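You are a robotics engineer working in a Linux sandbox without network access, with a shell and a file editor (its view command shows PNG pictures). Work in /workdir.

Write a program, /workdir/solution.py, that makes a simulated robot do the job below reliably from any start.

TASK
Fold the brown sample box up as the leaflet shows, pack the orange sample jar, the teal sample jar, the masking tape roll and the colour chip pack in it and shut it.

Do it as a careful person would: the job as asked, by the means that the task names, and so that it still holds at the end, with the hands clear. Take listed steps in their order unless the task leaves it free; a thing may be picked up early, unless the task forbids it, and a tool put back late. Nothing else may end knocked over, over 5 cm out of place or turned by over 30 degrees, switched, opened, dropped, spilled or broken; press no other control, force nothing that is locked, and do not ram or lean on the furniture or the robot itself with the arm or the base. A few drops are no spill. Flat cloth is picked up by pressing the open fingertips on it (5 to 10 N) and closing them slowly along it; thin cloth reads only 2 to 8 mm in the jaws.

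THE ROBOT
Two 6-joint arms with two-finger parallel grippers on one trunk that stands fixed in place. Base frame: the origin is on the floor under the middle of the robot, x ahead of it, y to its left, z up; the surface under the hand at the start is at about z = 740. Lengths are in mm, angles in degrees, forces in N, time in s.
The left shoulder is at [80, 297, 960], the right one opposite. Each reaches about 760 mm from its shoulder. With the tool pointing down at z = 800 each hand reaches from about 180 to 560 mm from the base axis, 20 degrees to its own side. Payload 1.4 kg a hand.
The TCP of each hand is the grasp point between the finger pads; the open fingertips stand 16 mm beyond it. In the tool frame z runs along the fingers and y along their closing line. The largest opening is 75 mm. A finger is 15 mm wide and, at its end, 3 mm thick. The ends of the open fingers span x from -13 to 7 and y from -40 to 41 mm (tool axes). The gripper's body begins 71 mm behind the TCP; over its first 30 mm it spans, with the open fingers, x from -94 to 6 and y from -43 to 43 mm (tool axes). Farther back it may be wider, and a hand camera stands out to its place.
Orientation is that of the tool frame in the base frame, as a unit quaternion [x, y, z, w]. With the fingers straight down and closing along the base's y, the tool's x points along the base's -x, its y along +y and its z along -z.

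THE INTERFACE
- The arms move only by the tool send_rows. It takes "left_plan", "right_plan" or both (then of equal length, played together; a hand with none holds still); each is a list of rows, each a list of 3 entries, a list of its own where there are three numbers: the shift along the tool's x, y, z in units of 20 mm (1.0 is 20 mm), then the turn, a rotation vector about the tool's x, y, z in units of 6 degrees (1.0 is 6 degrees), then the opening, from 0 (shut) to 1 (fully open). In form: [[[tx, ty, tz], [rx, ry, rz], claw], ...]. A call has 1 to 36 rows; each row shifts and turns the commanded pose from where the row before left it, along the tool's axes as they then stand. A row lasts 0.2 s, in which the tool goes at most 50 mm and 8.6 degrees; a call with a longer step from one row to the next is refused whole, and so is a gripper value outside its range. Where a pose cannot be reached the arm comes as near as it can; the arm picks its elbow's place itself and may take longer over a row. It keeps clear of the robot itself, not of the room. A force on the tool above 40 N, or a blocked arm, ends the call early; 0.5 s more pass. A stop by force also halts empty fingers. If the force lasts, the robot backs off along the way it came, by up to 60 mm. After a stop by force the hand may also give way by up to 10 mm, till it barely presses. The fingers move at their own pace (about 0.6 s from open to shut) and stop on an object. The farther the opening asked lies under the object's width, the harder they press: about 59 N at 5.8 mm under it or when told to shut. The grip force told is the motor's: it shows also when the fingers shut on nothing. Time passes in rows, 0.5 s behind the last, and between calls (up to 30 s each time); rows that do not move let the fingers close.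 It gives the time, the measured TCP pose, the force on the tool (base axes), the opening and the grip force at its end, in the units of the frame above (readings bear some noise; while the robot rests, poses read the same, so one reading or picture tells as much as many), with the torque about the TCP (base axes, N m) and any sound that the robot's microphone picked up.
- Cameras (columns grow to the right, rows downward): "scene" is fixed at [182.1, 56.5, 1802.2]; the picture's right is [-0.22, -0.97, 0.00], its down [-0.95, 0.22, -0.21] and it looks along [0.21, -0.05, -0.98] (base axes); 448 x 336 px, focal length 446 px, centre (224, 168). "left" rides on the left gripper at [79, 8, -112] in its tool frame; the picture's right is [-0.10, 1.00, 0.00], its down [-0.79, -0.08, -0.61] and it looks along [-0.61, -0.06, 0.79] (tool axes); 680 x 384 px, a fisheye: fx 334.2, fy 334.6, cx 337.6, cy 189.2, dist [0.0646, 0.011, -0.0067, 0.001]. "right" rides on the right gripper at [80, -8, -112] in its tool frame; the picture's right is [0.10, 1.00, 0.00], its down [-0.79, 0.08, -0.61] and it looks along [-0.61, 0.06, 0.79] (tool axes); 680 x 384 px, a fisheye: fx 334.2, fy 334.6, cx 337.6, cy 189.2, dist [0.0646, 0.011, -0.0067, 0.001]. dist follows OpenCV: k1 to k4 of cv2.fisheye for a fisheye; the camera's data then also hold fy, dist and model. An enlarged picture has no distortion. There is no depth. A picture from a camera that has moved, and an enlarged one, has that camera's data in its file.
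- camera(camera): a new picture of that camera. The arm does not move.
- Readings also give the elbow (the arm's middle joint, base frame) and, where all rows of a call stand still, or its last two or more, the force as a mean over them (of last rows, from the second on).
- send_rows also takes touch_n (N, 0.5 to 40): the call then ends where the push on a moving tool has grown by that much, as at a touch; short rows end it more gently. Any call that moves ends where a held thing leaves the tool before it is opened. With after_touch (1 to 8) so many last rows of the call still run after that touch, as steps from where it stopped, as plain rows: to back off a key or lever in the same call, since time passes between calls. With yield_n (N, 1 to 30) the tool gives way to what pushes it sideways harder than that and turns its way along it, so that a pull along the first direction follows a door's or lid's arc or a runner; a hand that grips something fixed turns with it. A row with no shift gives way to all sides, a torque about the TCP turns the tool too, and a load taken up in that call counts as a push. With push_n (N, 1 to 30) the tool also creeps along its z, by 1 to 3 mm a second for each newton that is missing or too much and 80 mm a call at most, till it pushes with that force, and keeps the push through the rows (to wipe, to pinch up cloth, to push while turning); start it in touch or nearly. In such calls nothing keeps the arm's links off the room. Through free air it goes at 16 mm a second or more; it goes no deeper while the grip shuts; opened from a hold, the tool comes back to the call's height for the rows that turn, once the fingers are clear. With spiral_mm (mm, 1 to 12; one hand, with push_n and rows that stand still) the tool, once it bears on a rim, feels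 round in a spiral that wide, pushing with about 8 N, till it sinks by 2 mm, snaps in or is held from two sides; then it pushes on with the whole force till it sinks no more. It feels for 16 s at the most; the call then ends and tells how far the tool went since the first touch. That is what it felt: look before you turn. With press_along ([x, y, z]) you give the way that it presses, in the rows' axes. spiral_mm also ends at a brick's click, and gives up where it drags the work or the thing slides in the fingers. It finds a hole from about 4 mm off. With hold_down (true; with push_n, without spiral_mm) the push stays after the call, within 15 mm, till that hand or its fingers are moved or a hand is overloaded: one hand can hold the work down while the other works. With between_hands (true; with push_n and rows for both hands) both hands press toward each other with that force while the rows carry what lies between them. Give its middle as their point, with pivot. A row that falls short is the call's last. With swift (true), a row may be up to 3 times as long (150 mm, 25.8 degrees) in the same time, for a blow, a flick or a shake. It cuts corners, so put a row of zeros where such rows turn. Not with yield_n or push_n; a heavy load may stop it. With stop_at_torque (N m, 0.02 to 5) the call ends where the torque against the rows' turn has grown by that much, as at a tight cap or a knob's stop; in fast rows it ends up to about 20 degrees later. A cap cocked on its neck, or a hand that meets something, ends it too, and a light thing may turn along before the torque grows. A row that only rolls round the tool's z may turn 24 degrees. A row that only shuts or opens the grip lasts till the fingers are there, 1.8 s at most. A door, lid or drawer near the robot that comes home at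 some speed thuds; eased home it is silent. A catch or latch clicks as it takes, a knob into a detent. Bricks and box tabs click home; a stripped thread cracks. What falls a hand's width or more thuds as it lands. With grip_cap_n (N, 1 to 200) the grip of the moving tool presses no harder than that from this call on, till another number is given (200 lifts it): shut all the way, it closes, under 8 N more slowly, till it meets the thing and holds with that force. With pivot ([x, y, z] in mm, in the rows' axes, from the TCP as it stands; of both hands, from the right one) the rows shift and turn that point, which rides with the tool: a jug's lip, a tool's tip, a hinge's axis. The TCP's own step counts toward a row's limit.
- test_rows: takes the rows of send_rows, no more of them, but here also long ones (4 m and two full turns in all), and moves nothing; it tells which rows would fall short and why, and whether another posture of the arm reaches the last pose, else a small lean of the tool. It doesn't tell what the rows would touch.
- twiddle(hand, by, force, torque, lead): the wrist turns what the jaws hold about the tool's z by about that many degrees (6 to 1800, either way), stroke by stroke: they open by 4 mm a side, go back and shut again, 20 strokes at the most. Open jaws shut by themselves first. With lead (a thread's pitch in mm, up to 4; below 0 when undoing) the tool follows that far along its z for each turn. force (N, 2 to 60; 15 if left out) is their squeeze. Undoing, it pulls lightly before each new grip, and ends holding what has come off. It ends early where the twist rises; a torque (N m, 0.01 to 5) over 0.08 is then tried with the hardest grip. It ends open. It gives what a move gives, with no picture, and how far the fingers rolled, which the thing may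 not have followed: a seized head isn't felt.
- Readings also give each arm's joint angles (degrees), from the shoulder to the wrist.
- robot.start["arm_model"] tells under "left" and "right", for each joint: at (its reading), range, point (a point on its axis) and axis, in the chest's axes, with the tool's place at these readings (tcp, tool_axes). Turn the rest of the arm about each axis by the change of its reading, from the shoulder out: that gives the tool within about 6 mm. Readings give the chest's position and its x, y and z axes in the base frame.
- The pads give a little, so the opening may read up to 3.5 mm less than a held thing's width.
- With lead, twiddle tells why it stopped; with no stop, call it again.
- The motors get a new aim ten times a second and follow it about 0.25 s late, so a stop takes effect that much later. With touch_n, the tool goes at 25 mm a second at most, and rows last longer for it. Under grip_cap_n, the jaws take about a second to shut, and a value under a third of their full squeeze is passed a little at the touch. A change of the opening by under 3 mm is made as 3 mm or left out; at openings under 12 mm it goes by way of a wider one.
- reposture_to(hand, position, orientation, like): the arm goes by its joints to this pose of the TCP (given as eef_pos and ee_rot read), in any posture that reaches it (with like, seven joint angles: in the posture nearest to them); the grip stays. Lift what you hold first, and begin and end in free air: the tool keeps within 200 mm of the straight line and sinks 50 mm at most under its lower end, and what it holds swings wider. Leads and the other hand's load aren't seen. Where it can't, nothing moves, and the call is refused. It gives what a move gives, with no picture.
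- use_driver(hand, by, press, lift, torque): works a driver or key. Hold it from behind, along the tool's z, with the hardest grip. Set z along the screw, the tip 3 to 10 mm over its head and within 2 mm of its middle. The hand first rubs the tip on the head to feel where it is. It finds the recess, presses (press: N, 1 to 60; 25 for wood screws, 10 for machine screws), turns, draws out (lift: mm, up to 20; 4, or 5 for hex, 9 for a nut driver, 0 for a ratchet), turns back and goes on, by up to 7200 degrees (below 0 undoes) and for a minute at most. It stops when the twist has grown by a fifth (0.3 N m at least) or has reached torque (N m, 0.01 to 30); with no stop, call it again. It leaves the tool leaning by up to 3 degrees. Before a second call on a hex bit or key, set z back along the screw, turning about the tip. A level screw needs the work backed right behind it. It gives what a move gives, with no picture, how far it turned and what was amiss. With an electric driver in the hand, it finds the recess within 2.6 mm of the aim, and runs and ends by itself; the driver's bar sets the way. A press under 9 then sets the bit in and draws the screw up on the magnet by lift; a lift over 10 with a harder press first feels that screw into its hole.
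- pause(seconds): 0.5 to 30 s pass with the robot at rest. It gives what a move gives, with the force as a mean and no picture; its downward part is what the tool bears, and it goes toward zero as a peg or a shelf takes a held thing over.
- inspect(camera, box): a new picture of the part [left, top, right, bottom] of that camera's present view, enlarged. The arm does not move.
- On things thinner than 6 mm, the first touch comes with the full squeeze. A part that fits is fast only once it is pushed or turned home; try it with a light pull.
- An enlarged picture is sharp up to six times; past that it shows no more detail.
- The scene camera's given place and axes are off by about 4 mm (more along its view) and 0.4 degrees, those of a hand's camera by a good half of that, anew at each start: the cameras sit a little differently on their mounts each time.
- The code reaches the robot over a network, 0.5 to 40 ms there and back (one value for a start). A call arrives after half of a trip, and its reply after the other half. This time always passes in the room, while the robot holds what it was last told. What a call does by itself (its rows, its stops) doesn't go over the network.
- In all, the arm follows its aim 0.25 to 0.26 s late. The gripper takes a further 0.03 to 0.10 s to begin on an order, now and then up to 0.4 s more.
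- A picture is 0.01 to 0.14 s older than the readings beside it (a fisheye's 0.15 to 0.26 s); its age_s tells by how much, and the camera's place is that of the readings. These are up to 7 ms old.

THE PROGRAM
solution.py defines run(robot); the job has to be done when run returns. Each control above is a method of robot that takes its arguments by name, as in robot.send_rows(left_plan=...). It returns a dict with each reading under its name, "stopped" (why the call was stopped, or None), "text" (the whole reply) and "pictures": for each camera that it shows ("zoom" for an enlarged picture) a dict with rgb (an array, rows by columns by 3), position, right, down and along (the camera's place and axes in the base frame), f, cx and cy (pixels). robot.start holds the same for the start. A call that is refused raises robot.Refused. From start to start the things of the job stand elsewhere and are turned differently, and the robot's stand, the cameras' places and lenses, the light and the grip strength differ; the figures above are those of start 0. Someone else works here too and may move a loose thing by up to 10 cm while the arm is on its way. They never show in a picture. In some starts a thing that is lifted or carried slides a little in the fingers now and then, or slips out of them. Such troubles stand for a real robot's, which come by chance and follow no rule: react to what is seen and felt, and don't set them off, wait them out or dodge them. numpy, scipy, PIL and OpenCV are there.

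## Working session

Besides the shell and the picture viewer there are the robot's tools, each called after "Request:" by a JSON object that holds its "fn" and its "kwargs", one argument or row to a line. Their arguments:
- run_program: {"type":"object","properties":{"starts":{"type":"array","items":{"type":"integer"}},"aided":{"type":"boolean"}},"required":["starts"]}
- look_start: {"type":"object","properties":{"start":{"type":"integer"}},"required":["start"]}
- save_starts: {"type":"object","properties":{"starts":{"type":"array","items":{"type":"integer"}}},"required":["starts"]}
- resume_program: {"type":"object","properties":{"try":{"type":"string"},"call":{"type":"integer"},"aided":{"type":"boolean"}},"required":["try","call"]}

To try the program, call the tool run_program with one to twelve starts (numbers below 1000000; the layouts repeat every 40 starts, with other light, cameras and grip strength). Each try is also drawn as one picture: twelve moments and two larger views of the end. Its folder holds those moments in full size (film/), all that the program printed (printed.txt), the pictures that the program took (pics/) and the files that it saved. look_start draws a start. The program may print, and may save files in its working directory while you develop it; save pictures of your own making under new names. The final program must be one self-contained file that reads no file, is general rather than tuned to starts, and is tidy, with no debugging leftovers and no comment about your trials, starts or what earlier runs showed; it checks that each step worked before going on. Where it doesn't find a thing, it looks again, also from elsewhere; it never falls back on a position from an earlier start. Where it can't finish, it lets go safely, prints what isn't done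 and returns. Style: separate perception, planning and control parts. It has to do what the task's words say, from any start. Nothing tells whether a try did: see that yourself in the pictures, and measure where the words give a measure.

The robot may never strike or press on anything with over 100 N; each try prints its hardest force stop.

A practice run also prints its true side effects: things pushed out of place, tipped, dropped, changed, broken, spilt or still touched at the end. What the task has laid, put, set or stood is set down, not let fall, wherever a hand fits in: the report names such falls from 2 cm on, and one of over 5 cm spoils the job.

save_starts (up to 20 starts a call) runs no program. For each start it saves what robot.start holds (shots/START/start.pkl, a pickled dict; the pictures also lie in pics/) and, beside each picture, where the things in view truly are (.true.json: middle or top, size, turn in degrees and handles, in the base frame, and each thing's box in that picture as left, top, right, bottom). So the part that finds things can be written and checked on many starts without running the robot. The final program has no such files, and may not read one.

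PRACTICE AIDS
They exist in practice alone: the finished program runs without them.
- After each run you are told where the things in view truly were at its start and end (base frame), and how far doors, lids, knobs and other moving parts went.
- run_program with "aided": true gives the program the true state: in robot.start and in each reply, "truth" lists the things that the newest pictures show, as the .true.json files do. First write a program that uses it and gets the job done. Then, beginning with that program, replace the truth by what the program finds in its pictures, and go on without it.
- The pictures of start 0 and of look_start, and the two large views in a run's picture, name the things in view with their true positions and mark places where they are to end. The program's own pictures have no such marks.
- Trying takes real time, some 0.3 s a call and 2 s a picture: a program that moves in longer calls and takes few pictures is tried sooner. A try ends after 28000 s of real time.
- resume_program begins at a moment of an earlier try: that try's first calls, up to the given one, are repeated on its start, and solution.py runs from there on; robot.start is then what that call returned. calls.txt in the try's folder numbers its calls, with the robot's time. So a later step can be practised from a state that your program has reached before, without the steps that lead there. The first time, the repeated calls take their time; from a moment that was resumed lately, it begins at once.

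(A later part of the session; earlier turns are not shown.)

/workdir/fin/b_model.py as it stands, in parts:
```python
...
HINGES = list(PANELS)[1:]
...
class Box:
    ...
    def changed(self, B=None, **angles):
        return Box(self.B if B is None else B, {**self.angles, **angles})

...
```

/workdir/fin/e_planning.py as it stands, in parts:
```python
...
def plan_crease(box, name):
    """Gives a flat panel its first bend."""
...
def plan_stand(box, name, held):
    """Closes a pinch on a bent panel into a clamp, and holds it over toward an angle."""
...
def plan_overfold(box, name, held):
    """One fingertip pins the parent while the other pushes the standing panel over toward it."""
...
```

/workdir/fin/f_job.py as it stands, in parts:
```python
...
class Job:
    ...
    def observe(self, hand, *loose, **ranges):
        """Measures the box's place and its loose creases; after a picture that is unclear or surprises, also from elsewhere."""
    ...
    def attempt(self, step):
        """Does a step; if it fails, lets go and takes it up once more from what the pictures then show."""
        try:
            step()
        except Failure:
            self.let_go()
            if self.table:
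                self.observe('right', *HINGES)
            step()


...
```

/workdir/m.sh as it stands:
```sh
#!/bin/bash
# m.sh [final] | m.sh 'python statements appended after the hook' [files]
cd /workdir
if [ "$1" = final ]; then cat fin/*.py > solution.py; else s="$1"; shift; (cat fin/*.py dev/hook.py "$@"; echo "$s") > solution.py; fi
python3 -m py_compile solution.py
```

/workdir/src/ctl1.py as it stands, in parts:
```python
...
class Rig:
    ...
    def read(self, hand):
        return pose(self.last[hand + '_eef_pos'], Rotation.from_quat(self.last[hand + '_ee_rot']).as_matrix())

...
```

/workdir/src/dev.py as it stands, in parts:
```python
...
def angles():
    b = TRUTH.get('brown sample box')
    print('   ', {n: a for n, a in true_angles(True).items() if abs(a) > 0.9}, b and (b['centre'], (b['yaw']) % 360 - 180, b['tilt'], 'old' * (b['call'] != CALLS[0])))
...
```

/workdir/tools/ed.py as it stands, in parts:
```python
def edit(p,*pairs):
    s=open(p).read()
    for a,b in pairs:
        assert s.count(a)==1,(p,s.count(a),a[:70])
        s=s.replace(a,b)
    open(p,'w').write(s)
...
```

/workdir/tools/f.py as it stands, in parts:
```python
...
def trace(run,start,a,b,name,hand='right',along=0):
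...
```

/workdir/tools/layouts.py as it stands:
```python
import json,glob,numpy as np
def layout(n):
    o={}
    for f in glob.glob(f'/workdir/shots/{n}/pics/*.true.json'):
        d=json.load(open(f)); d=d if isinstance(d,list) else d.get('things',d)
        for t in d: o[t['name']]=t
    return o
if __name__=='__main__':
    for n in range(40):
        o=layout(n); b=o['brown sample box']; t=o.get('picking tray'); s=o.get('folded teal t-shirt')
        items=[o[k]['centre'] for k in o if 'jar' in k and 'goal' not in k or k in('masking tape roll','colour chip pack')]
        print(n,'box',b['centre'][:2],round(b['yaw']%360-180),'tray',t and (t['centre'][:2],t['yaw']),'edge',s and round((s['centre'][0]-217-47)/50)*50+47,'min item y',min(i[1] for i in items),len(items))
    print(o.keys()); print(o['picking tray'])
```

```bash
cd /workdir && cat dev/hook.py dev/st.py dev/x.py tools/d.sh tools/ed.py; sed -n 1,75p fin/a_geometry.py
```

```text
# ======================= DEV HOOK (not part of the final program)
import pickle, glob, os, time, traceback
np.set_printoptions(precision=1, suppress=True, linewidth=220)
import builtins
def print(*a):
    line = ' '.join(str(x) for x in a)
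    open('dev.txt', 'a').write(line + '\n')
    if LOUD or line.startswith(('FAILED', 'Traceback', 'NO CHECK', 'Stopped')): builtins.print(line)
LOUD = False
TRUTH = {}; CALLS = [0]; LOG = []; NOW = [0.0]; CUR = {}; FITS = []
_NAMES = {'right side': 'near', 'left side': 'far', 'front wall': 'front', 'wall top': 'top', 'inner wall': 'inner', 'back wall': 'back', 'lid': 'lid', 'tuck flap': 'flap'}
def myname(n): return _NAMES.get(n) or n.replace('right', 'near').replace('left', 'far').replace('lid wing', 'wing').replace('lid ', '')
def short(n): return ''.join(w[0] for w in n.split()) if ' ' in n else n
def true_angles(fresh=False):
    a = {myname(n): t['now'] for n, t in TRUTH.items() if 'now' in t and (not fresh or t['call'] == CALLS[0])}
    if 'inner' in a: a['TOP'] = a.pop('top', 0); a['inner'] += a['TOP']
    return a
def peek(label=''):
    job = CUR['job']; r = job.rig.call('camera', camera='scene')
    print(CALLS[0], 'peek', label, ' '.join('%s %.0f' % (short(n), a) for n, a in true_angles().items() if abs(a) > 2.5 and 'back ear' not in n), np.array(Box(true_box()).place).round())
def true_box():
    b = TRUTH['brown sample box']; return box_pose(*b['centre'][:2], b['yaw'] - 180)
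_call = Rig.call
def call(self, control, **a):
    CALLS[0] += 1
    r = _call(self, control, **a)
    NOW[0] = r.get('t', NOW[0])
    for t in r.get('truth', []):
        o = TRUTH.get(t['name'])
        if o and 'shirt' not in t['name'] and 'box' not in t['name'] and control == 'camera' and np.linalg.norm(np.subtract(o['centre'], t['centre'])) > 2.5: print('   **', CALLS[0], t['name'], o['centre'], t['centre'], t.get('tilt'))
    for t in r.get('truth', []): TRUTH[t['name'].replace('brown sample box ', '')] = dict(t, call=CALLS[0])
    if control in ('send_rows', 'reposture_to', 'pause'):
        for line in r['text'].split('\n'):
            if not line.startswith(('t:', 'left_', 'right_', 'chest', 'left joints', 'right joints', 'stops so far', 'force')) and line.strip():
                print('   !!', CALLS[0], line[:170].replace('; the commanded pose is now the measured one', ''))
    LOG.append(dict(n=CALLS[0], control=control, t=NOW[0], text=r['text'], arms={h: dict(at=x.at, goal=x.goal.T, wrench=x.goal.wrench, width=x.width, aim=x.aim, read=x.read, force=r.get(h + '_ft_force')) for h, x in self.arms.items()}))
    return r
Rig.call = call
def freeze(o):
    if isinstance(o, dict): return {k: freeze(v) for k, v in o.items()}
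    if isinstance(o, list): return [freeze(v) for v in o]
    if type(o).__name__ in globals() and hasattr(o, '__dict__') and not isinstance(o, type):
        return ('@', type(o).__name__, id(o), {k: freeze(v) for k, v in o.__dict__.items() if k != 'robot'})
    return o
def thaw(o, robot, seen):
    if isinstance(o, dict): return {k: thaw(v, robot, seen) for k, v in o.items()}
    if isinstance(o, list): return [thaw(v, robot, seen) for v in o]
    if isinstance(o, tuple) and len(o) == 4 and isinstance(o[0], str) and o[0] == '@':
        if o[2] not in seen:
            c = globals()[o[1]]; x = seen[o[2]] = c.__new__(c); x.__dict__.update(thaw(o[3], robot, seen))
            if o[1] == 'Rig': x.robot = robot
        return seen[o[2]]
    return o
def checkpoint(job, index):
    print('== CK', CALLS[0], 't %.0f' % NOW[0], 'next', job.steps()[index][0].__name__ if index < len(job.steps()) else 'end', 'real %.0f' % (time.time() - T0))
    pickle.dump((freeze(job), TRUTH, CALLS[0], index), open('ck_%.1f_%d.pkl' % (NOW[0], CALLS[0]), 'wb'))
_look = Rig.look
def look(self, hand):
    v = _look(self, hand); CUR['view'] = v; CUR['n'] = CALLS[0]
    return v
Rig.look = look
def remember(kind, args, fit=None):
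    v = CUR['view']
    FITS.append(dict(kind=kind, n=CUR['n'], view=freeze(v) if not FITS or FITS[-1]['n'] != CUR['n'] else None, args=freeze(list(args)), fit=freeze(fit), truth=(true_box(), true_angles()) if 'brown sample box' in TRUTH else None))
def errs(box):
    if 'brown sample box' not in TRUTH: return np.array(box.place)
    return np.array(box.place) - Box(true_box()).place
_locate = Sight.locate
def locate(self, box, loose, ranges, earlier=()):
    fit = _locate(self, box, loose, ranges, earlier); tr = true_angles(); remember('locate', (box, list(loose), dict(ranges)), fit)
    print(CALLS[0], ' see' + '+' * len(earlier), '%.2f' % fit.share(), '' if fit.firm else 'WEAK', np.array(fit.box.place).round(), 'err', errs(fit.box).round(),
          ' '.join('%s %.0f/%.0f' % (short(n), fit.box.angles[n], tr.get(n, np.nan)) + '?' * int(fit.spread(n) > 3 or fit.share(n) < 0.5) for n in loose))
    return fit
Sight.locate = locate
_flat = Sight.locate_flat
def flat(self, box, wide):
    fit = _flat(self, box, wide); remember('flat', (box, wide), fit)
    E = inv(box.B) @ fit.box.B
    if fit.share() < 0.7 or VERBOSE: print(CALLS[0], ' flat' + 'W' * wide, '%.2f' % fit.share(), 'miss', E[:3, 3], rotvec(E[:3, :3]), 'sd', np.sqrt(np.diag(fit.covariance))[:6])
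    return fit
Sight.locate_flat = flat
_refine = Sight.refine
def refine(self, box, loose=(), spread=LEVEL, **k):
    fit = _refine(self, box, loose, spread, **k)
    if spread is MEASURED:
        remember('align', (box,), fit); E = inv(box.B) @ fit.box.B
        CUR['align'] = 'al %.2f/%d %s' % (fit.share(), len(fit.found), np.r_[E[:3, 3], rotvec(E[:3, :3])[2]])
        if fit.share() <= 0.55: print(CALLS[0], CUR['align'])
    return fit
Sight.refine = refine
_cal = Job.calibrate
def cal(self, hand, *a):
    r = _cal(self, hand, *a); c = self.arms[hand].calibration
    print(CALLS[0], 'cal', hand, len(c.samples), c.numbers, 'err', errs(self.box)); return r
Job.calibrate = cal
_act = Job.act
def act(self, planner, *a):
    n = CALLS[0]; r = _act(self, planner, *a); p = CUR['plan']
    print('%d-%d' % (n, CALLS[0]), planner.__name__[5:], *[np.array(Box(x).place).round() if isinstance(x, np.ndarray) and x.shape == (4, 4) else x for x in a if not hasattr(x, '__dict__') and not isinstance(x, list)], 'room %.0f cost %.0f' % (p.room(self.arms[p.hand].calibration.offset), p.cost + 2 * p.shortfall), CUR.get('align'), '' if r else 'STOPPED')
    return r
Job.act = act
_notice = Job.notice
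_seek = seek_thing
def seek_thing(view, thing, box, middle, reach):
    m, T = _seek(view, thing, box, middle, reach); t = TRUTH.get(thing.name)
    remember('thing', (thing, box, middle, reach), (m, T))
    print(CALLS[0], ' thing', thing.name[:6], '%.2f' % m, T[:2, 3].round(), t and T[:2, 3] - t['centre'][:2], t and t.get('tilt'), 'uv', apply(inv(box.B), T[:3, 3])[:2].round())
    return m, T
_carry_out = Job.carry_out
def carry_out(self, plan):
    r = _carry_out(self, plan)
    if plan.things: print(CALLS[0], ' did', plan.hand, 'rating %.0f' % self.rating(plan), 'tilt %.0f' % np.degrees(np.arccos(-plan.poses[0][2, 2])), 'w', self.arms[plan.hand].width)
    return r
Job.carry_out = carry_out
_watch = Job.watch_flap
def watch(self, a):
    r = _watch(self, a); t = Box(true_box(), {k: x for k, x in true_angles().items() if k in HINGES}) if 'brown sample box' in TRUTH else self.box
    print('     tip', self.box.flap_tip()[1:], 'true', t.flap_tip()[1:], 'L', apply(inv(self.box.B) @ self.arms['left'].at, TIP * Z))
    return r
Job.watch_flap = watch
_fail = Failure.__init__
def fail(self, text):
    _fail(self, text)
    if type(self) is not Stopped: print(CALLS[0], 'RAISED', text)
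Failure.__init__ = fail
_best = Job.best
def best(self, plans):
    CUR['plan'] = _best(self, plans); return CUR['plan']
Job.best = best
_table = Table.__init__
def table(self, views):
    pickle.dump(freeze(views), open('table.pkl', 'wb'))
    _table(self, views); t = TRUTH.get('picking tray')
    print('table edge', self.edge, 'right', self.right, 'tray', self.tray.mean(0), np.linalg.norm(self.tray[1:3] - self.tray[:2], axis=1), t and t['centre'])
Table.__init__ = table
VERBOSE = False; STOP = None; T0 = time.time(); EXTRA = None
def run(robot):
    first = 0
    if robot.start['t'] > 1:
        files = [f for f in glob.glob('/workdir/runs/*/ck_%.1f_*.pkl' % robot.start['t'])]
        for f in sorted(files, key=os.path.getmtime)[::-1]:
            o, t, n, first = pickle.load(open(f, 'rb')); job = thaw(o, robot, {})
            if np.linalg.norm(job.arms['right'].read[:3, 3] - robot.start['right_eef_pos']) + np.linalg.norm(job.arms['left'].read[:3, 3] - robot.start['left_eef_pos']) < 3: break
        else: print('NO CHECKPOINT', robot.start['t'], files); return
        TRUTH.update(t); CALLS[0] = n
        if not hasattr(job.arms['left'].calibration, 'browns'):
            d = pickle.load(open(os.path.dirname(f) + '/browns.pkl', 'rb')); first = min(first, 3); job.scene.brown = None
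            for h, a in job.arms.items(): a.calibration.browns = [d[h]]; a.view.brown = None
    else:
        job = Job(robot)
        for t in robot.start.get('truth', []): TRUTH[t['name'].replace('brown sample box ', '')] = dict(t, call=0)
    CUR['job'] = job
    try:
        if EXTRA: return EXTRA(job)
        for index, (step, name) in list(enumerate(job.steps()))[first:]:
            if step.__name__ == STOP: break
            job.attempt(step); job.rig.call('pause', seconds=0.5); checkpoint(job, index + 1)
    except Failure as e: print('FAILED in', step.__name__ if not EXTRA else 'extra', e)
    except Exception: print(traceback.format_exc()[-1200:])
    finally:
        try:
            if not EXTRA and STOP is None: job.let_go()
        finally:
            pickle.dump(LOG, open('log.pkl', 'wb')); pickle.dump(FITS, open('fits.pkl', 'wb'))
def st(job, cut, tag=''):
    arm = job.arms['left']; T = arm.at; inner = np.sign(T[:3,1]@cut.n); t = apply(T,[0,inner*arm.width/2,16])-cut.spot(0)
    r = [x for x in LOG if x['control'] in ('send_rows','pause')][-1]; F = np.array(r['arms']['left']['force']); g = re.search(r'left_finger_force: ([\d.]+)', r['text'])[1]
    job.rig.call('camera', camera='scene'); a = true_angles(); b = np.array(Box(true_box()).place)
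    print(CALLS[0], tag, 'a%.1f z%.1f r%.1f w%.1f g%s F n%.0f k%.0f z%.0f |' % (t@cut.n, t[2], bearing(-T[2,2],-T[:3,2]@cut.n), arm.width, g, F@cut.n, F@cut.k, F[2]),
          'front %.1f top %.1f in %.1f sides %.1f %.1f ears %.1f %.1f' % (a['front'], a['TOP'], a['inner']-a['TOP'], a['near'], a['far'], a['near front ear'], a['far front ear']), b, TRUTH['brown sample box']['centre'][2])
def EXTRA(job):
    job.__dict__.pop('carry_out', None)
    cut = Section(job.cutbox, 'front', 0, -1, 20); P = lambda tag, *m: (job.rig.perform('left', *m), st(job, cut, tag))
    M = lambda *a, **k: Move(astride(cut, *a), stride=8, turn=4, **k)
    def N(z, roll, w, jaws, inward, up, **k):
        return Move(Step(cut.hand(cut.spot(-1.5, z), roll, -w), jaws, inward * cut.n + up * Z, cut.spot(5, 54)), stride=8, turn=4, **k)
    P('3', M(14, 64, -42, 34, 8, -10))
    P('a', N(40, -45, 24, 24, 6, -10))
    P('b', N(40, -45, 17, 16, 6, -12))
    P('c', N(39, -45, 15, 0, 6, -14, lead=0, wait=1))
    P('d', N(39, -45, 15, 0, 6, -20, lead=0))
    P('e', N(39, -45, 15, 0, 6, -25, lead=0, wait=3))
    P('f', N(39, -45, 15, 0, 6, -5, lead=0))
    P('g', N(36, -35, 24, 24, 6, -5))
    job.rig.call('pause', seconds=0.5); checkpoint(job, 3)
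#!/bin/bash
# d.sh run start [from-call] : compact dev log
awk -v a=${3:-0} '{n=$1; if($1=="!!"||$1=="**")n=$2; if($1=="==")n=$3; sub(/-.*/,"",n); if(n+0>=a || n !~ /^[0-9]/) print}' /workdir/runs/$1_*start$2/dev.txt | sed -e 's/\. / /g; s/\.\]/]/g; s/  */ /g; s/\[ /[/g; s/ (the readings.*//; s/the force on the tool passed its limit/force/; s/the held thing left the tool/heldleft/; s/hand out of reach, approached as far as the arm can/REACH/; s/stopped in row/row/; s/ hand)/)/' | cut -c1-${W:-150}
def edit(p,*pairs):
    s=open(p).read()
    for a,b in pairs:
        assert s.count(a)==1,(p,s.count(a),a[:70])
        s=s.replace(a,b)
    open(p,'w').write(s)
def between(p,a,b):
    s=open(p).read(); i=s.index(a); return s[i:s.index(b,i)]
A,B,C,D,E,F=['/workdir/fin/'+n+'.py' for n in ('a_geometry','b_model','c_vision','d_control','e_planning','f_job')]; H='/workdir/dev/hook.py'
"""Folds a mailer box from its flat blank, packs four things from a tray into it and shuts it.

Lengths are in mm, angles in degrees, forces in N. The parts of this file: geometry, the model of
the box, perception, control of the arms, planning of hand poses, and the job itself.
"""
import contextlib
import copy
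import functools
import itertools
import re

import cv2
import numpy as np
from scipy import ndimage
from scipy.optimize import least_squares
from scipy.spatial.transform import Rotation


class Failure(Exception):
    """A step of the job could not be done."""


# ---------------------------------------------------------------- geometry

X, Y, Z = np.eye(3)
TABLE = 740.0
PLATFORM = 152.0
OPEN = 75.0
TIP = 16.0
SIDE = {'left': 1, 'right': -1}
LIMITS = np.array([[-148, 173], [-88, 118], [2, 175], [-88, 88], [2, 178], [-118, 118]], float)


def unit(v):
    v = np.asarray(v, float)
    return v / np.maximum(np.linalg.norm(v, axis=-1, keepdims=True), 1e-9)


def sin(degrees):
    return np.sin(np.radians(degrees))


def cos(degrees):
    return np.cos(np.radians(degrees))


def bearing(x, y):
    return np.degrees(np.arctan2(y, x))


def rot(axis, degrees):
    return cv2.Rodrigues(unit(axis) * np.radians(degrees))[0]


def rotvec(R):
    return np.degrees(Rotation.from_matrix(R).as_rotvec())


def pose(p=(0, 0, 0), R=None):
    T = np.eye(4)
    T[:3, 3] = p
    if R is not None:
        T[:3, :3] = R
    return T


def nudge(x):
    """Pose from three shifts and a rotation vector."""
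    return pose(x[:3], cv2.Rodrigues(np.radians(np.array(x[3:6], float)))[0])


def inv(T):
    return pose(-T[:3, :3].T @ T[:3, 3], T[:3, :3].T)
```

```bash
cd /workdir && python3 - <<'EOF'
exec(open('tools/ed.py').read())
edit(F, ("self.observe('right', *HINGES)", "self.observe('right', *(name for name in HINGES if name != 'top'))"))
EOF
W=170 tools/d.sh 074 2 | tail -20; ls runs/074_start2; ./m.sh "STOP=None"
```

```text
432 see+ 0.96 [414 -171 18] err [-2 -1 0] front 90/90 inner 187/179? nfe 90/90? ffe 90/90?
435 see++ 0.96 [415 -175 18] err [-1 -5 -0] front 88/90 inner 184/179? nfe 90/90? ffe 90/90?
== CK 436 t 860 next fold_front real 107
 tip [-0.8 80.3 97.7] [-1.1, -2.7, -0.4]
441 peek near 89 nfe 90 front 90 inner 179 far 89 ffe 90 TOP 77 [416 -170 18]
 tip [0.9 81.5 60.5] [0.8, 0.9, 1.7]
444 peek near 89 nfe 90 front 90 inner 179 far 89 ffe 90 TOP 77 [416 -170 18]
 !! 445 heard: click, click
 tip [-3.8 83.1 53.6] [0.1, -0.2, 11.1]
446 peek near 89 nfe 90 front 90 inner 179 far 89 ffe 90 TOP 81 [416 -170 18]
 tip [-4.4 83.6 52.4] [1.3, 0.5, 18.8]
448 peek near 89 nfe 90 front 90 inner 179 far 89 ffe 90 TOP 82 [416 -170 18]
 tip [-7.1 82.6 49.3] [0.9, -1.1, 26.8]
450 peek near 89 nfe 90 front 90 inner 179 far 89 ffe 90 TOP 90 [416 -170 18]
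 tip [3.5 82.9 101.4] [0.2, 0.0, -1.9]
452 peek near 89 nfe 90 front 90 inner 179 far 89 ffe 90 TOP 90 [416 -170 18]
436-452 lock room 31 cost 0 al 0.86/130 [-1.2 1.7 1.4 0.1] 
455 see 0.99 [414 -175 18] err [-2 -5 -0] front 88/90 inner 189/179 nfe 90/90? ffe 90/90?
458 see+ 0.96 [415 -171 18] err [-1 -1 0] front 89/90 inner 178/179? nfe 90/90? ffe 90/90?
461 see++ 0.98 [415 -176 18] err [-1 -6 -0] front 88/90 inner 165/179 nfe 90/90? ffe 90/90?
calls.txt
ck_860.0_436.pkl
dev.txt
film
film.png
fits.pkl
log.pkl
pics
printed.txt
solution.py
```

Request:
{"fn": "resume_program", "kwargs": {
  "try": "074_start2",
  "call": 436,
  "aided": true
}}

```text
start 2: the program ran to its end; ended at 951 s after 50 calls; force stops 0; side effects: none; picture: runs/077_start2/film.png
truly, at the start (base frame, mm): brown sample box middle [454.0, -108.0, 741.0], turned 174.0 degrees; orange sample jar middle [427.0, 251.0, 759.0], turned -94.0 degrees; brown sample box inside top [453.0, -110.0, 743.0], turned 174.0 degrees; teal sample jar middle [422.0, 175.0, 759.0], turned -94.0 degrees; masking tape roll middle [517.0, 242.0, 753.0], turned 176.0 degrees; colour chip pack middle [512.0, 167.0, 753.0], turned -94.0 degrees; brown sample box right side middle [336.0, -95.0, 741.0], turned to 0.0 degrees (shut 90.0, open 0.0); brown sample box right front ear middle [348.0, 16.0, 741.0], turned to -0.0 degrees (shut 90.0, open 0.0); brown sample box right back ear middle [324.0, -207.0, 741.0], turned to 0.0 degrees (shut 90.0, open 0.0); picking tray middle [473.0, 209.0, 747.0], turned -94.0 degrees; brown sample box front wall middle [466.0, 5.0, 741.0], turned to -0.0 degrees (shut 90.0, open 0.0); brown sample box wall top middle [469.0, 34.0, 741.0], turned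 to -0.0 degrees (shut 90.0, open 0.0); brown sample box inner wall middle [472.0, 64.0, 741.0], turned to -0.0 degrees (shut 90.0, open 0.0); brown sample box back wall middle [442.0, -221.0, 741.0], turned to -0.0 degrees (shut 90.0, open 0.0); brown sample box right lid wing middle [323.0, -320.0, 741.0], turned to 0.0 degrees (shut 90.0, open 0.0); folded teal t-shirt middle [514.0, 478.0, 792.0], turned -90.0 degrees
truly, at the end (base frame, mm): brown sample box middle [419.0, -160.0, 742.0], turned -175.0 degrees; orange sample jar middle [427.0, 251.0, 759.0], turned -94.0 degrees; brown sample box inside top [420.0, -161.0, 743.0], turned -175.0 degrees; teal sample jar middle [422.0, 175.0, 759.0], turned -94.0 degrees; masking tape roll middle [517.0, 242.0, 753.0], turned 176.0 degrees; colour chip pack middle [512.0, 167.0, 753.0], turned -94.0 degrees; mini roller sleeve middle [367.0, -621.0, 770.0], turned 180.0 degrees; stencil brush middle [367.0, -679.0, 781.0], turned 180.0 degrees; brown sample box right lid wing middle [331.0, -393.0, 742.0], turned to 0.4 degrees (shut 90.0, open 0.0); folded teal t-shirt middle [514.0, 478.0, 792.0], turned -90.0 degrees; sanding block middle [457.0, -575.0, 758.0], turned -90.0 degrees; brown sample box lid flap middle [447.0, -483.0, 742.0], turned to 0.2 degrees (shut 90.0, open 0.0); folded teal t-shirt middle [527.0, 477.0, 771.0], turned -89.0 degrees; folded teal t-shirt middle [518.0, 480.0, 750.0], turned -91.0 degrees; brown sample box lid middle [438.0, -380.0, 741.0], turned to 0.0 degrees (shut 90.0, open 0.0); pink tape roll middle [367.0, -746.0, 749.0], turned 180.0 degrees
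truly, parts that move: brown sample box right side turns from 90 (shut) to 0 (open) degrees: 0 at the start, 0 to 143.2 on the way, 89.6 at the end; brown sample box right front ear turns from 90 (shut) to 0 (open) degrees: -0 at the start, -19.5 to 144.4 on the way, 89.6 at the end; brown sample box right back ear turns from 90 (shut) to 0 (open) degrees: 0 at the start, -19.5 to 146.3 on the way, 86.9 at the end; brown sample box front wall turns from 90 (shut) to 0 (open) degrees: -0 at the start, -0.2 to 90.7 on the way, 89.5 at the end; brown sample box wall top turns from 90 (shut) to 0 (open) degrees: -0 at the start, -0.3 to 91.2 on the way, 90.4 at the end; brown sample box inner wall turns from 90 (shut) to 0 (open) degrees: -0 at the start, -0 to 109.2 on the way, 88.8 at the end; brown sample box back wall turns from 90 (shut) to 0 (open) degrees: -0 at the start, -1.2 to 0.5 on the way, -0 at the end; brown sample box right lid wing turns from 90 (shut) to 0 (open) degrees: 0 at the start, 0 to 0.4 on the way, 0.4 at the end
```

```bash
cd /workdir && W=190 tools/d.sh 077 2
```

```text
 !! 445 heard: click, click
436-449 lock room 31 cost 0 al 0.90/130 [-1 1.6 1.4 0.1] 
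452 see 0.98 [414 -175 18] err [-2 -5 -0] front 88/90 inner 189/179 nfe 90/90? ffe 90/90?
== CK 453 t 888 next fold_wings real 848
453-463 carry [410 -160 5] room 13 cost 0 al 0.93/151 [0.4 0.8 -1.8 0.1] 
466 see 0.96 [413 -161 5] err [-3 -4 0] near 89/90 far 90/89
466-479 crease far wing room 18 cost 0 al 0.96/93 [-2 -4.3 -0.1 0.1] 
482 see 0.96 [418 -162 5] err [-1 -2 -0] fw 0/0
485 see+ 0.97 [417 -166 5] err [-2 -6 -0] fw 0/0
File "solution.py", line 2194, in run
 job.attempt(step); job.rig.call('pause', seconds=0.5); checkpoint(job, index + 1)
 ~~~~~~~~~~~^^^^^^
 File "solution.py", line 2018, in attempt
 step()
 ~~~~^^
 File "solution.py", line 1858, in fold_wings
 self.stand(forecast_wings, wing, 85, 149)
 ~~~~~~~~~~^^^^^^^^^^^^^^^^^^^^^^^^^^^^^^^
 File "solution.py", line 1805, in stand
 self.work(forecast, plan_crease, name)
 ~~~~~~~~~^^^^^^^^^^^^^^^^^^^^^^^^^^^^^
 File "solution.py", line 1686, in work
 self.make_room(lambda box: [planner(box, *arguments)], forecast)
 ~~~~~~~~~~~~~~^^^^^^^^^^^^^^^^^^^^^^^^^^^^^^^^^^^^^^^^^^^^^^^^^^
 File "solution.py", line 1754, in make_room
 B = choose_place(self.box, self.table, now(self.box), soon(self.box), self.arms, turnable)
 ~~~~^^^^^^^^^^
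 File "solution.py", line 1592, in forecast_wings
 far = [plan_stand(box.changed(**{'far wing': 18}), 'far wing', 149)] * (box.angles['far wing'] < 80)
 ~~~~~~~~~~~~~~~~~~~~~~~~~~~~~~~~~~~~~~~~~~~~~~~~~~~~~~~~~~~~~~~^~~~~~~~~~~~~~~~~~~~~~~~~~~~~~~
TypeError: can't multiply sequence by non-int of type 'numpy.bool'
```

```bash
cd /workdir && python3 - <<'EOF'
exec(open('tools/ed.py').read())
edit(E, ("""    far = [plan_stand(box.changed(**{'far wing': 18}), 'far wing', 149)] * (box.angles['far wing'] < 80)
    near = [plan_crease(box, 'near wing'), plan_overfold(up.changed(**{'near wing': 78}), 'near wing', 149)] * (box.angles['near wing'] < 80)
    return [*far, *near, plan_crease(up, 'flap'), plan_stand(up.changed(flap=18), 'flap', 100)]
""", """    tasks = [plan_crease(up, 'flap'), plan_stand(up.changed(flap=18), 'flap', 100)]
    if box.angles['far wing'] < 80:
        tasks.append(plan_stand(box.changed(**{'far wing': 18}), 'far wing', 149))
    if box.angles['near wing'] < 80:
        tasks += [plan_crease(box, 'near wing'), plan_overfold(up.changed(**{'near wing': 78}), 'near wing', 149)]
    return tasks
"""))
EOF
cat tmp/p3.py; cat tools/f.py; cat runs/077_start2/calls.txt | sed -n 466,482p | cut -c1-150
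```

```text
exec(open('/workdir/tools/f.py').read())
def tr(run,st,a,b):
    F=fits(run,st); L=logs(run,st)
    f=[f for f in F if f['n']<=a+4 and f['kind']=='align'][-1]; box=f['fit'].box; print({k:round(v) for k,v in f['truth'][1].items() if abs(v)>3},np.array(box.place)-Box(f['truth'][0]).place, box.B[2,3])
    cut=Section(box,'front',0,1)
    for n in range(a+1,b+1):
        r=L[n]; x=r['arms']['left']; o=''
        if x['force'] is None or r['control']!='send_rows': continue
        for T in (x['at'],x['goal']):
            inner=np.sign(T[:3,1]@cut.n); t=apply(T,[0,inner*x['width']/2,16])-cut.spot(0)
            o+=' a%5.1f z%5.1f k%5.1f r%5.1f yaw%4.1f|'%(t@cut.n,t[2],t@cut.k,bearing(-T[2,2],-T[:3,2]@cut.n),np.degrees(np.arcsin(T[:3,1]@cut.k)))
        Fo=np.array(x['force']); g=re.search(r'left_finger_force: ([\d.]+)',r['text'])[1]
        print(n,o,'w%5.1f g%5s'%(x['width'],g),'F n%3.0f k%3.0f z%3.0f'%(Fo@cut.n,Fo@cut.k,Fo[2]),'STOP'*('stopped in' in r['text']))
a=sys.argv
tr(a[1],int(a[2]),int(a[3]),int(a[4]))
import pickle,sys,glob,json,time
for _f in sorted(glob.glob('/workdir/fin/*.py')): exec(open(_f).read())
np.set_printoptions(precision=1,suppress=True,linewidth=200)
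_s=open('/workdir/tools/v.py').read(); exec(_s[_s.index('def load'):])
_s=open('/workdir/tools/layouts.py').read(); exec(_s[:_s.index('if __name__')])
_h=open('/workdir/dev/hook.py').read(); exec(_h[_h.index('def freeze'):_h.index('def checkpoint')])
def rdir(run,start): return glob.glob(f'/workdir/runs/{run}_*{start}')[0] if start is not None else glob.glob(f'/workdir/runs/{run}_*')[0]
def logs(run,start=None): return {r['n']:r for r in pickle.load(open(rdir(run,start)+'/log.pkl','rb'))}
def fits(run,start=None):
    out=[]; view=None
    for f in pickle.load(open(rdir(run,start)+'/fits.pkl','rb')):
        view=thaw(f['view'],None,{}) or view
        out.append(dict(f,view=view,args=thaw(f['args'],None,{}),fit=thaw(f['fit'],None,{})))
    return out
def ckjob(run,start=None,i=-1):
    f=sorted(glob.glob(rdir(run,start)+'/ck_*.pkl'),key=lambda f:float(f.split('ck_')[1].split('_')[0]))[i]
    return thaw(pickle.load(open(f,'rb'))[0],None,{})
def trace(run,start,a,b,name,hand='right',along=0):
    L=logs(run,start); box=[f for f in fits(run,start) if f['n']<=a][-1]['fit'].box; box=box.changed(box_pose(*box.place))
    cut=Section(box,name,along,1)
    for n in range(a+1,b+1):
        r=L[n]; x=r['arms'][hand]; o=''
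        if x['force'] is None: continue
        for T in (x['at'],x['goal']):
            inner=np.sign(T[:3,1]@cut.n); t=apply(T,[0,inner*x['width']/2,16])-cut.spot(0)
            o+=' a%6.1f z%6.1f k%5.1f roll%6.1f yaw%5.1f |'%(t@cut.n,t[2],t@cut.k,bearing(-T[2,2],-T[:3,2]@cut.n),np.degrees(np.arcsin(T[:3,1]@cut.k)))
        F=np.array(x['force']); g=re.search(hand+r'_finger_force: ([\d.]+)',r['text'])[1]
        print(n,r['control'][:5],o,'w%5.1f g%5s'%(x['width'],g),'F n%4.0f k%4.0f z%4.0f'%(F@cut.n,F@cut.k,F[2]),'STOP'*('stopped in' in r['text']))
466 909.1 s camera
467 916.4 s send_rows
468 917.8 s pause
469 917.8 s camera
470 918.6 s send_rows
471 920.1 s send_rows
472 921.0 s send_rows
473 921.9 s send_rows
474 923.5 s send_rows
475 924.2 s send_rows
476 925.1 s send_rows
477 928.2 s send_rows
478 932.7 s pause
479 936.3 s send_rows
480 941.1 s send_rows
481 942.5 s pause
482 942.5 s camera
```

View /workdir/runs/077_start2/film.png

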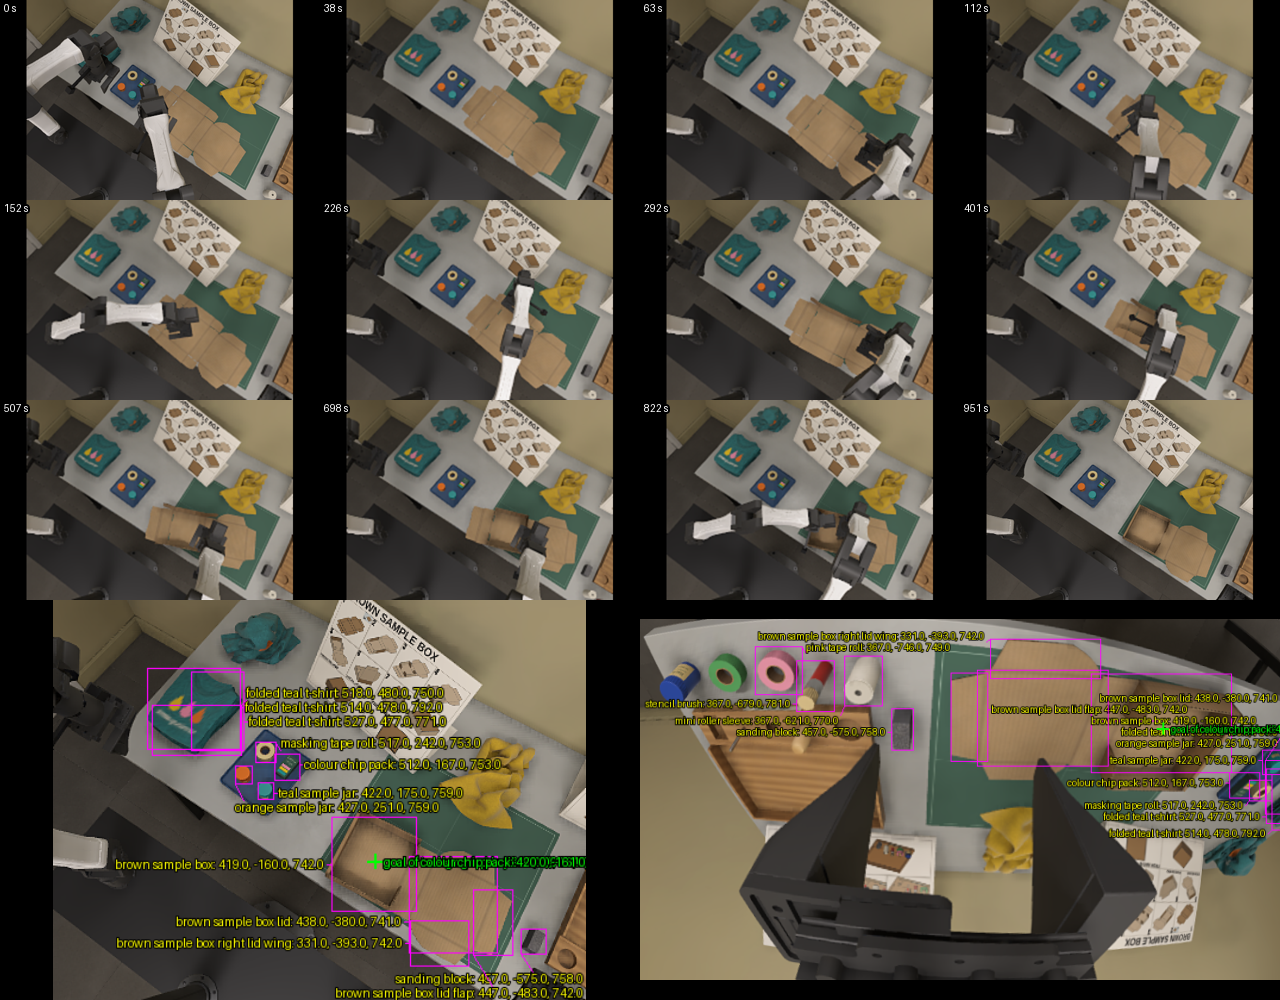

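```bash
cd /workdir && cat > tmp/tr.py <<'EOF'
exec(open('/workdir/tools/f.py').read())
a=sys.argv
trace(a[1],int(a[2]),int(a[3]),int(a[4]),a[5],a[7] if len(a)>7 else 'right',float(a[6]))
EOF
python3 tmp/tr.py 077 2 469 479 'far wing' -238; grep -h "crease" -A1 runs/067_*/dev.txt | grep -v '^--' | sed -e 's/  */ /g' | cut -c1-140 | grep -v '!!' | head -50
```

```text
470 send_  a  10.0 z  16.1 k -3.9 roll  -3.3 yaw  0.2 | a   8.9 z  21.0 k  0.2 roll  -2.8 yaw  0.0 | w 59.9 g  0.2 F n  -2 k  -1 z   0 
471 send_  a   6.7 z   4.6 k -2.2 roll  -2.2 yaw  0.2 | a   8.9 z   2.0 k  0.0 roll  -2.8 yaw  0.0 | w 59.9 g  0.1 F n  -1 k  -0 z   3 
472 send_  a  10.7 z   0.4 k -1.3 roll  -3.2 yaw  0.1 | a   8.9 z   2.0 k  0.0 roll  -2.8 yaw  0.0 | w 59.9 g  0.1 F n   7 k  -2 z   1 
473 send_  a   9.1 z   1.5 k -0.4 roll  -2.9 yaw  0.0 | a   8.9 z   2.0 k  0.0 roll  -2.8 yaw  0.0 | w 59.9 g  0.1 F n   1 k  -1 z  -2 
474 send_  a   9.5 z  -3.3 k -4.0 roll  -3.1 yaw  0.1 | a   8.9 z  -1.0 k -0.0 roll  -2.8 yaw  0.0 | w 59.9 g  0.0 F n   5 k  -1 z  16 
475 send_  a  10.7 z  -3.3 k -2.9 roll  -3.3 yaw -0.1 | a   7.7 z  -0.6 k -0.0 roll  -2.8 yaw  0.0 | w 59.9 g  0.0 F n   2 k  -2 z  16 
476 send_  a   1.5 z  -3.8 k -3.3 roll  -3.1 yaw -0.1 | a  -1.0 z  -1.0 k -0.0 roll  -2.8 yaw  0.0 | w 42.6 g  9.7 F n   2 k  -1 z  16 
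477 send_  a   2.3 z  -3.5 k -2.4 roll  40.7 yaw -1.0 | a  -6.0 z   2.0 k  0.0 roll  41.0 yaw -0.3 | w 33.3 g  0.2 F n   2 k  -2 z  17 
478 pause  a   2.0 z  -3.4 k -2.3 roll  41.0 yaw -1.2 | a  -6.0 z   2.0 k  0.0 roll  41.0 yaw -0.3 | w 33.3 g  0.0 F n   3 k  -2 z  17 
479 send_  a   3.7 z  50.1 k  1.8 roll   1.0 yaw -0.4 | a   7.0 z  49.0 k  0.4 roll   0.0 yaw -0.0 | w 75.0 g  0.1 F n  10 k  -1 z   0 
66-80 crease far room 21 cost 0 al 0.91/74 [-0.5 -1. -0.8 -0.7] 
83 see 0.86 [ 367. -294. 19.] err [-21.1 3.3 1.3] far 2/3(0.9) ffe -1/0(0.8) fbe 1/0(0.9) sh 0.96
83-97 crease far room 21 cost 0 al 0.94/68 [ 0.1 -1.1 -1. -0.6] 
100 see 0.86 [ 369. -294. 19.] err [-22. 4.2 1.1] far 17/17(1.1) ffe -1/0(0.9) fbe -1/0(1.6) sh 0.96
120-131 crease far room 22 cost 0 al 0.49/75 [ 1. 0.3 -0.6 0. ] 
134 see 0.76 [ 392. -292. 17.] err [-17.7 1.4 0.1] far 37/88(1.1) ffe 14/-13(1.8) fbe 22/-13(2.2) sh 0.58
155-169 crease far room 24 cost 0 al 0.49/73 [ 1.6 0.4 -0.6 0. ] 
172 see 0.74 [ 403. -286. 16.] err [-18.2 2.7 1. ] far 39/88(1.3) ffe 12/-13(2.0) fbe 22/-13(2.4) sh 0.61
191-205 crease far room 25 cost 0 al 0.49/74 [ 1.5 0.7 -0.5 -0.1] 
208 see 0.75 [ 411. -281. 15.] err [-20.4 5. 1.4] far 26/88(1.6) ffe 8/-13(2.0) fbe 16/-13(12.0) sh 0.68
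74-86 crease far room 17 cost 0 al 0.97/87 [ 1.2 0.9 -0.5 -0.1] 
89 see 0.86 [ 409. -113. 9.] err [-0.7 -3.3 0.2] far 18/18(1.0) ffe -0/-0(1.1) fbe 1/0(1.9) sh 0.71
127-139 crease near room 6 cost 0 al 0.84/80 [2. 1.1 0.2 0. ] STOPPED
143 see 0.80 [ 372. -156. 6.] err [-3. -3.7 -0.1] near 1/1(1.3) nfe -0/0(1.0) nbe 2/0(0.9) sh 0.96
143-157 crease near room 8 cost 0 al 0.85/79 [2. 0.3 0.4 0. ] 
160 see 0.80 [ 375. -155. 6.] err [-3. -3.8 0.2] near 5/4(1.2) nfe -0/0(1.0) nbe 2/0(0.9) sh 0.96
160-168 crease near room 10 cost 0 al 0.87/80 [1.6 1.5 0.2 0.2] STOPPED
172 see 0.81 [ 375. -155. 6.] err [-2.9 -3.9 0.2] near 5/4(1.2) nfe -0/0(1.0) nbe 2/0(0.9) sh 0.97
172-186 crease near room 9 cost 0 al 0.87/81 [2.2 0.7 0.3 0. ] 
189 see 0.79 [ 376. -154. 7.] err [-3. -3.5 0.5] near 7/6(1.1) nfe -0/0(1.0) nbe 2/0(0.9) sh 0.96
189-202 crease near room 10 cost 0 al 0.88/79 [1.8 0.9 0.4 0.1] 
205 see 0.80 [ 376. -154. 7.] err [-3.1 -4.2 0.6] near 11/11(1.1) nfe -0/0(0.9) nbe 2/0(0.8) sh 0.96
205-218 crease near room 10 cost 0 al 0.90/80 [2. 0.9 0.4 0.2] STOPPED
222 see 0.78 [ 385. -153. 7.] err [-3.2 -4.3 -0.2] near 12/12(1.0) nfe -1/0(0.9) nbe 2/0(0.8) sh 0.97
277-291 crease inner room 31 cost 0 al 0.74/75 [-1.2 5.1 1.5 -0. ] 
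294 see 0.79 [ 375. -156. 7.] err [-2. 2.7 0.6] inner 17/18(1.5) sh 0.71
89-103 crease far room 14 cost 0 al 0.91/66 [ 4.3 -1.4 2.4 -0.4] 
106 see 0.96 [ 419. -162. -7.] err [-3.8 -6.6 -0.2] far 17/19(1.1) ffe -1/0(0.8) fbe 2/0(1.4) sh 0.95
142-154 crease near room 10 cost 0 al 0.69/62 [ 1.5 0.6 -1.3 0.2] 
157 see 0.84 [ 424. -156. 5.] err [-2.9 -0.9 0.2] near 21/22(0.5) nfe 0/0(0.9) nbe 0/1(0.8) sh 0.81
209-222 crease inner room 23 cost 0 al 0.77/69 [0.7 6. 0. 0.1] 
225 see 0.86 [ 423. -161. 4.] err [-1.6 0.7 0. ] inner 17/18(1.4) sh 0.71
71-85 crease far room 29 cost 0 al 0.97/73 [ 0.4 -2.3 -0.5 -0.4] 
88 see 0.93 [ 336. -168. 34.] err [-9.8 2.2 0.4] far 18/17(1.2) ffe -0/0(0.8) fbe -0/0(1.2) sh 0.93
121-134 crease near room 15 cost 0 al 0.87/84 [-2.3 -0.2 1.1 0.3] 
138 see 0.91 [ 396. -213. 0.] err [-8.3 2.9 1.4] near 3/4(0.9) nfe 1/0(1.1) nbe -1/0(1.1) sh 0.97
138-151 crease near room 15 cost 0 al 0.87/81 [-0.5 -2.6 1.1 -0.6] 
154 see 0.91 [ 399. -214. 1.] err [-7.5 1. 0.7] near 5/5(0.8) nfe 0/0(1.0) nbe -1/0(1.1) sh 0.97
154-167 crease near room 16 cost 0 al 0.93/83 [-0.5 -2.1 1.2 -0.5] 
170 see 0.82 [ 399. -214. 1.] err [-8.3 1.8 0.8] near 25/25(0.5) nfe 1/0(0.6) nbe 1/0(0.9) sh 0.77
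209-222 crease inner room 34 cost 0 al 0.78/84 [-0.7 3. 1.9 0.2] 
225 see 0.78 [ 395. -221. -0.] err [-6. 2.2 0.8] inner 18/19(1.4) sh 0.71
81-94 crease far room 9 cost 0 al 0.82/88 [ 4.1 5.8 -0. 0.4] 
97 see 0.94 [ 471. -212. -13.] err [-13.6 -8.7 -1.7] far 15/16(1.1) ffe 1/0(0.8) fbe 0/0(12.0) sh 0.95
133-146 crease near room 16 cost 0 al 0.77/69 [-1.1 1.8 -1. -0.2] 
149 see 0.79 [ 409. -214. 7.] err [-17.6 -5.1 -1.1] near 0/-2(1.8) nfe 3/0(2.1) nbe 2/1(3.9) sh 0.93
149-162 crease near room 16 cost 0 al 0.75/67 [ 0. 1.8 0.4 -0.4] 
165 see 0.48 WEAK [ 389. -219. 5.] err [-18. -3.8 -1. ] near 62/-2(0.6) nfe 3/0(0.8) nbe 0/1(0.7) sh 0.18
165-178 crease near room 16 cost 0 al 0.76/60 [-0.5 1.1 1.1 -0.6] 
181 see 0.92 [ 380. -227. 2.] err [-15.3 -6.2 -1.4] near -4/-2(2.1) nfe -1/0(1.4) nbe -2/1(2.7) sh 0.93
```

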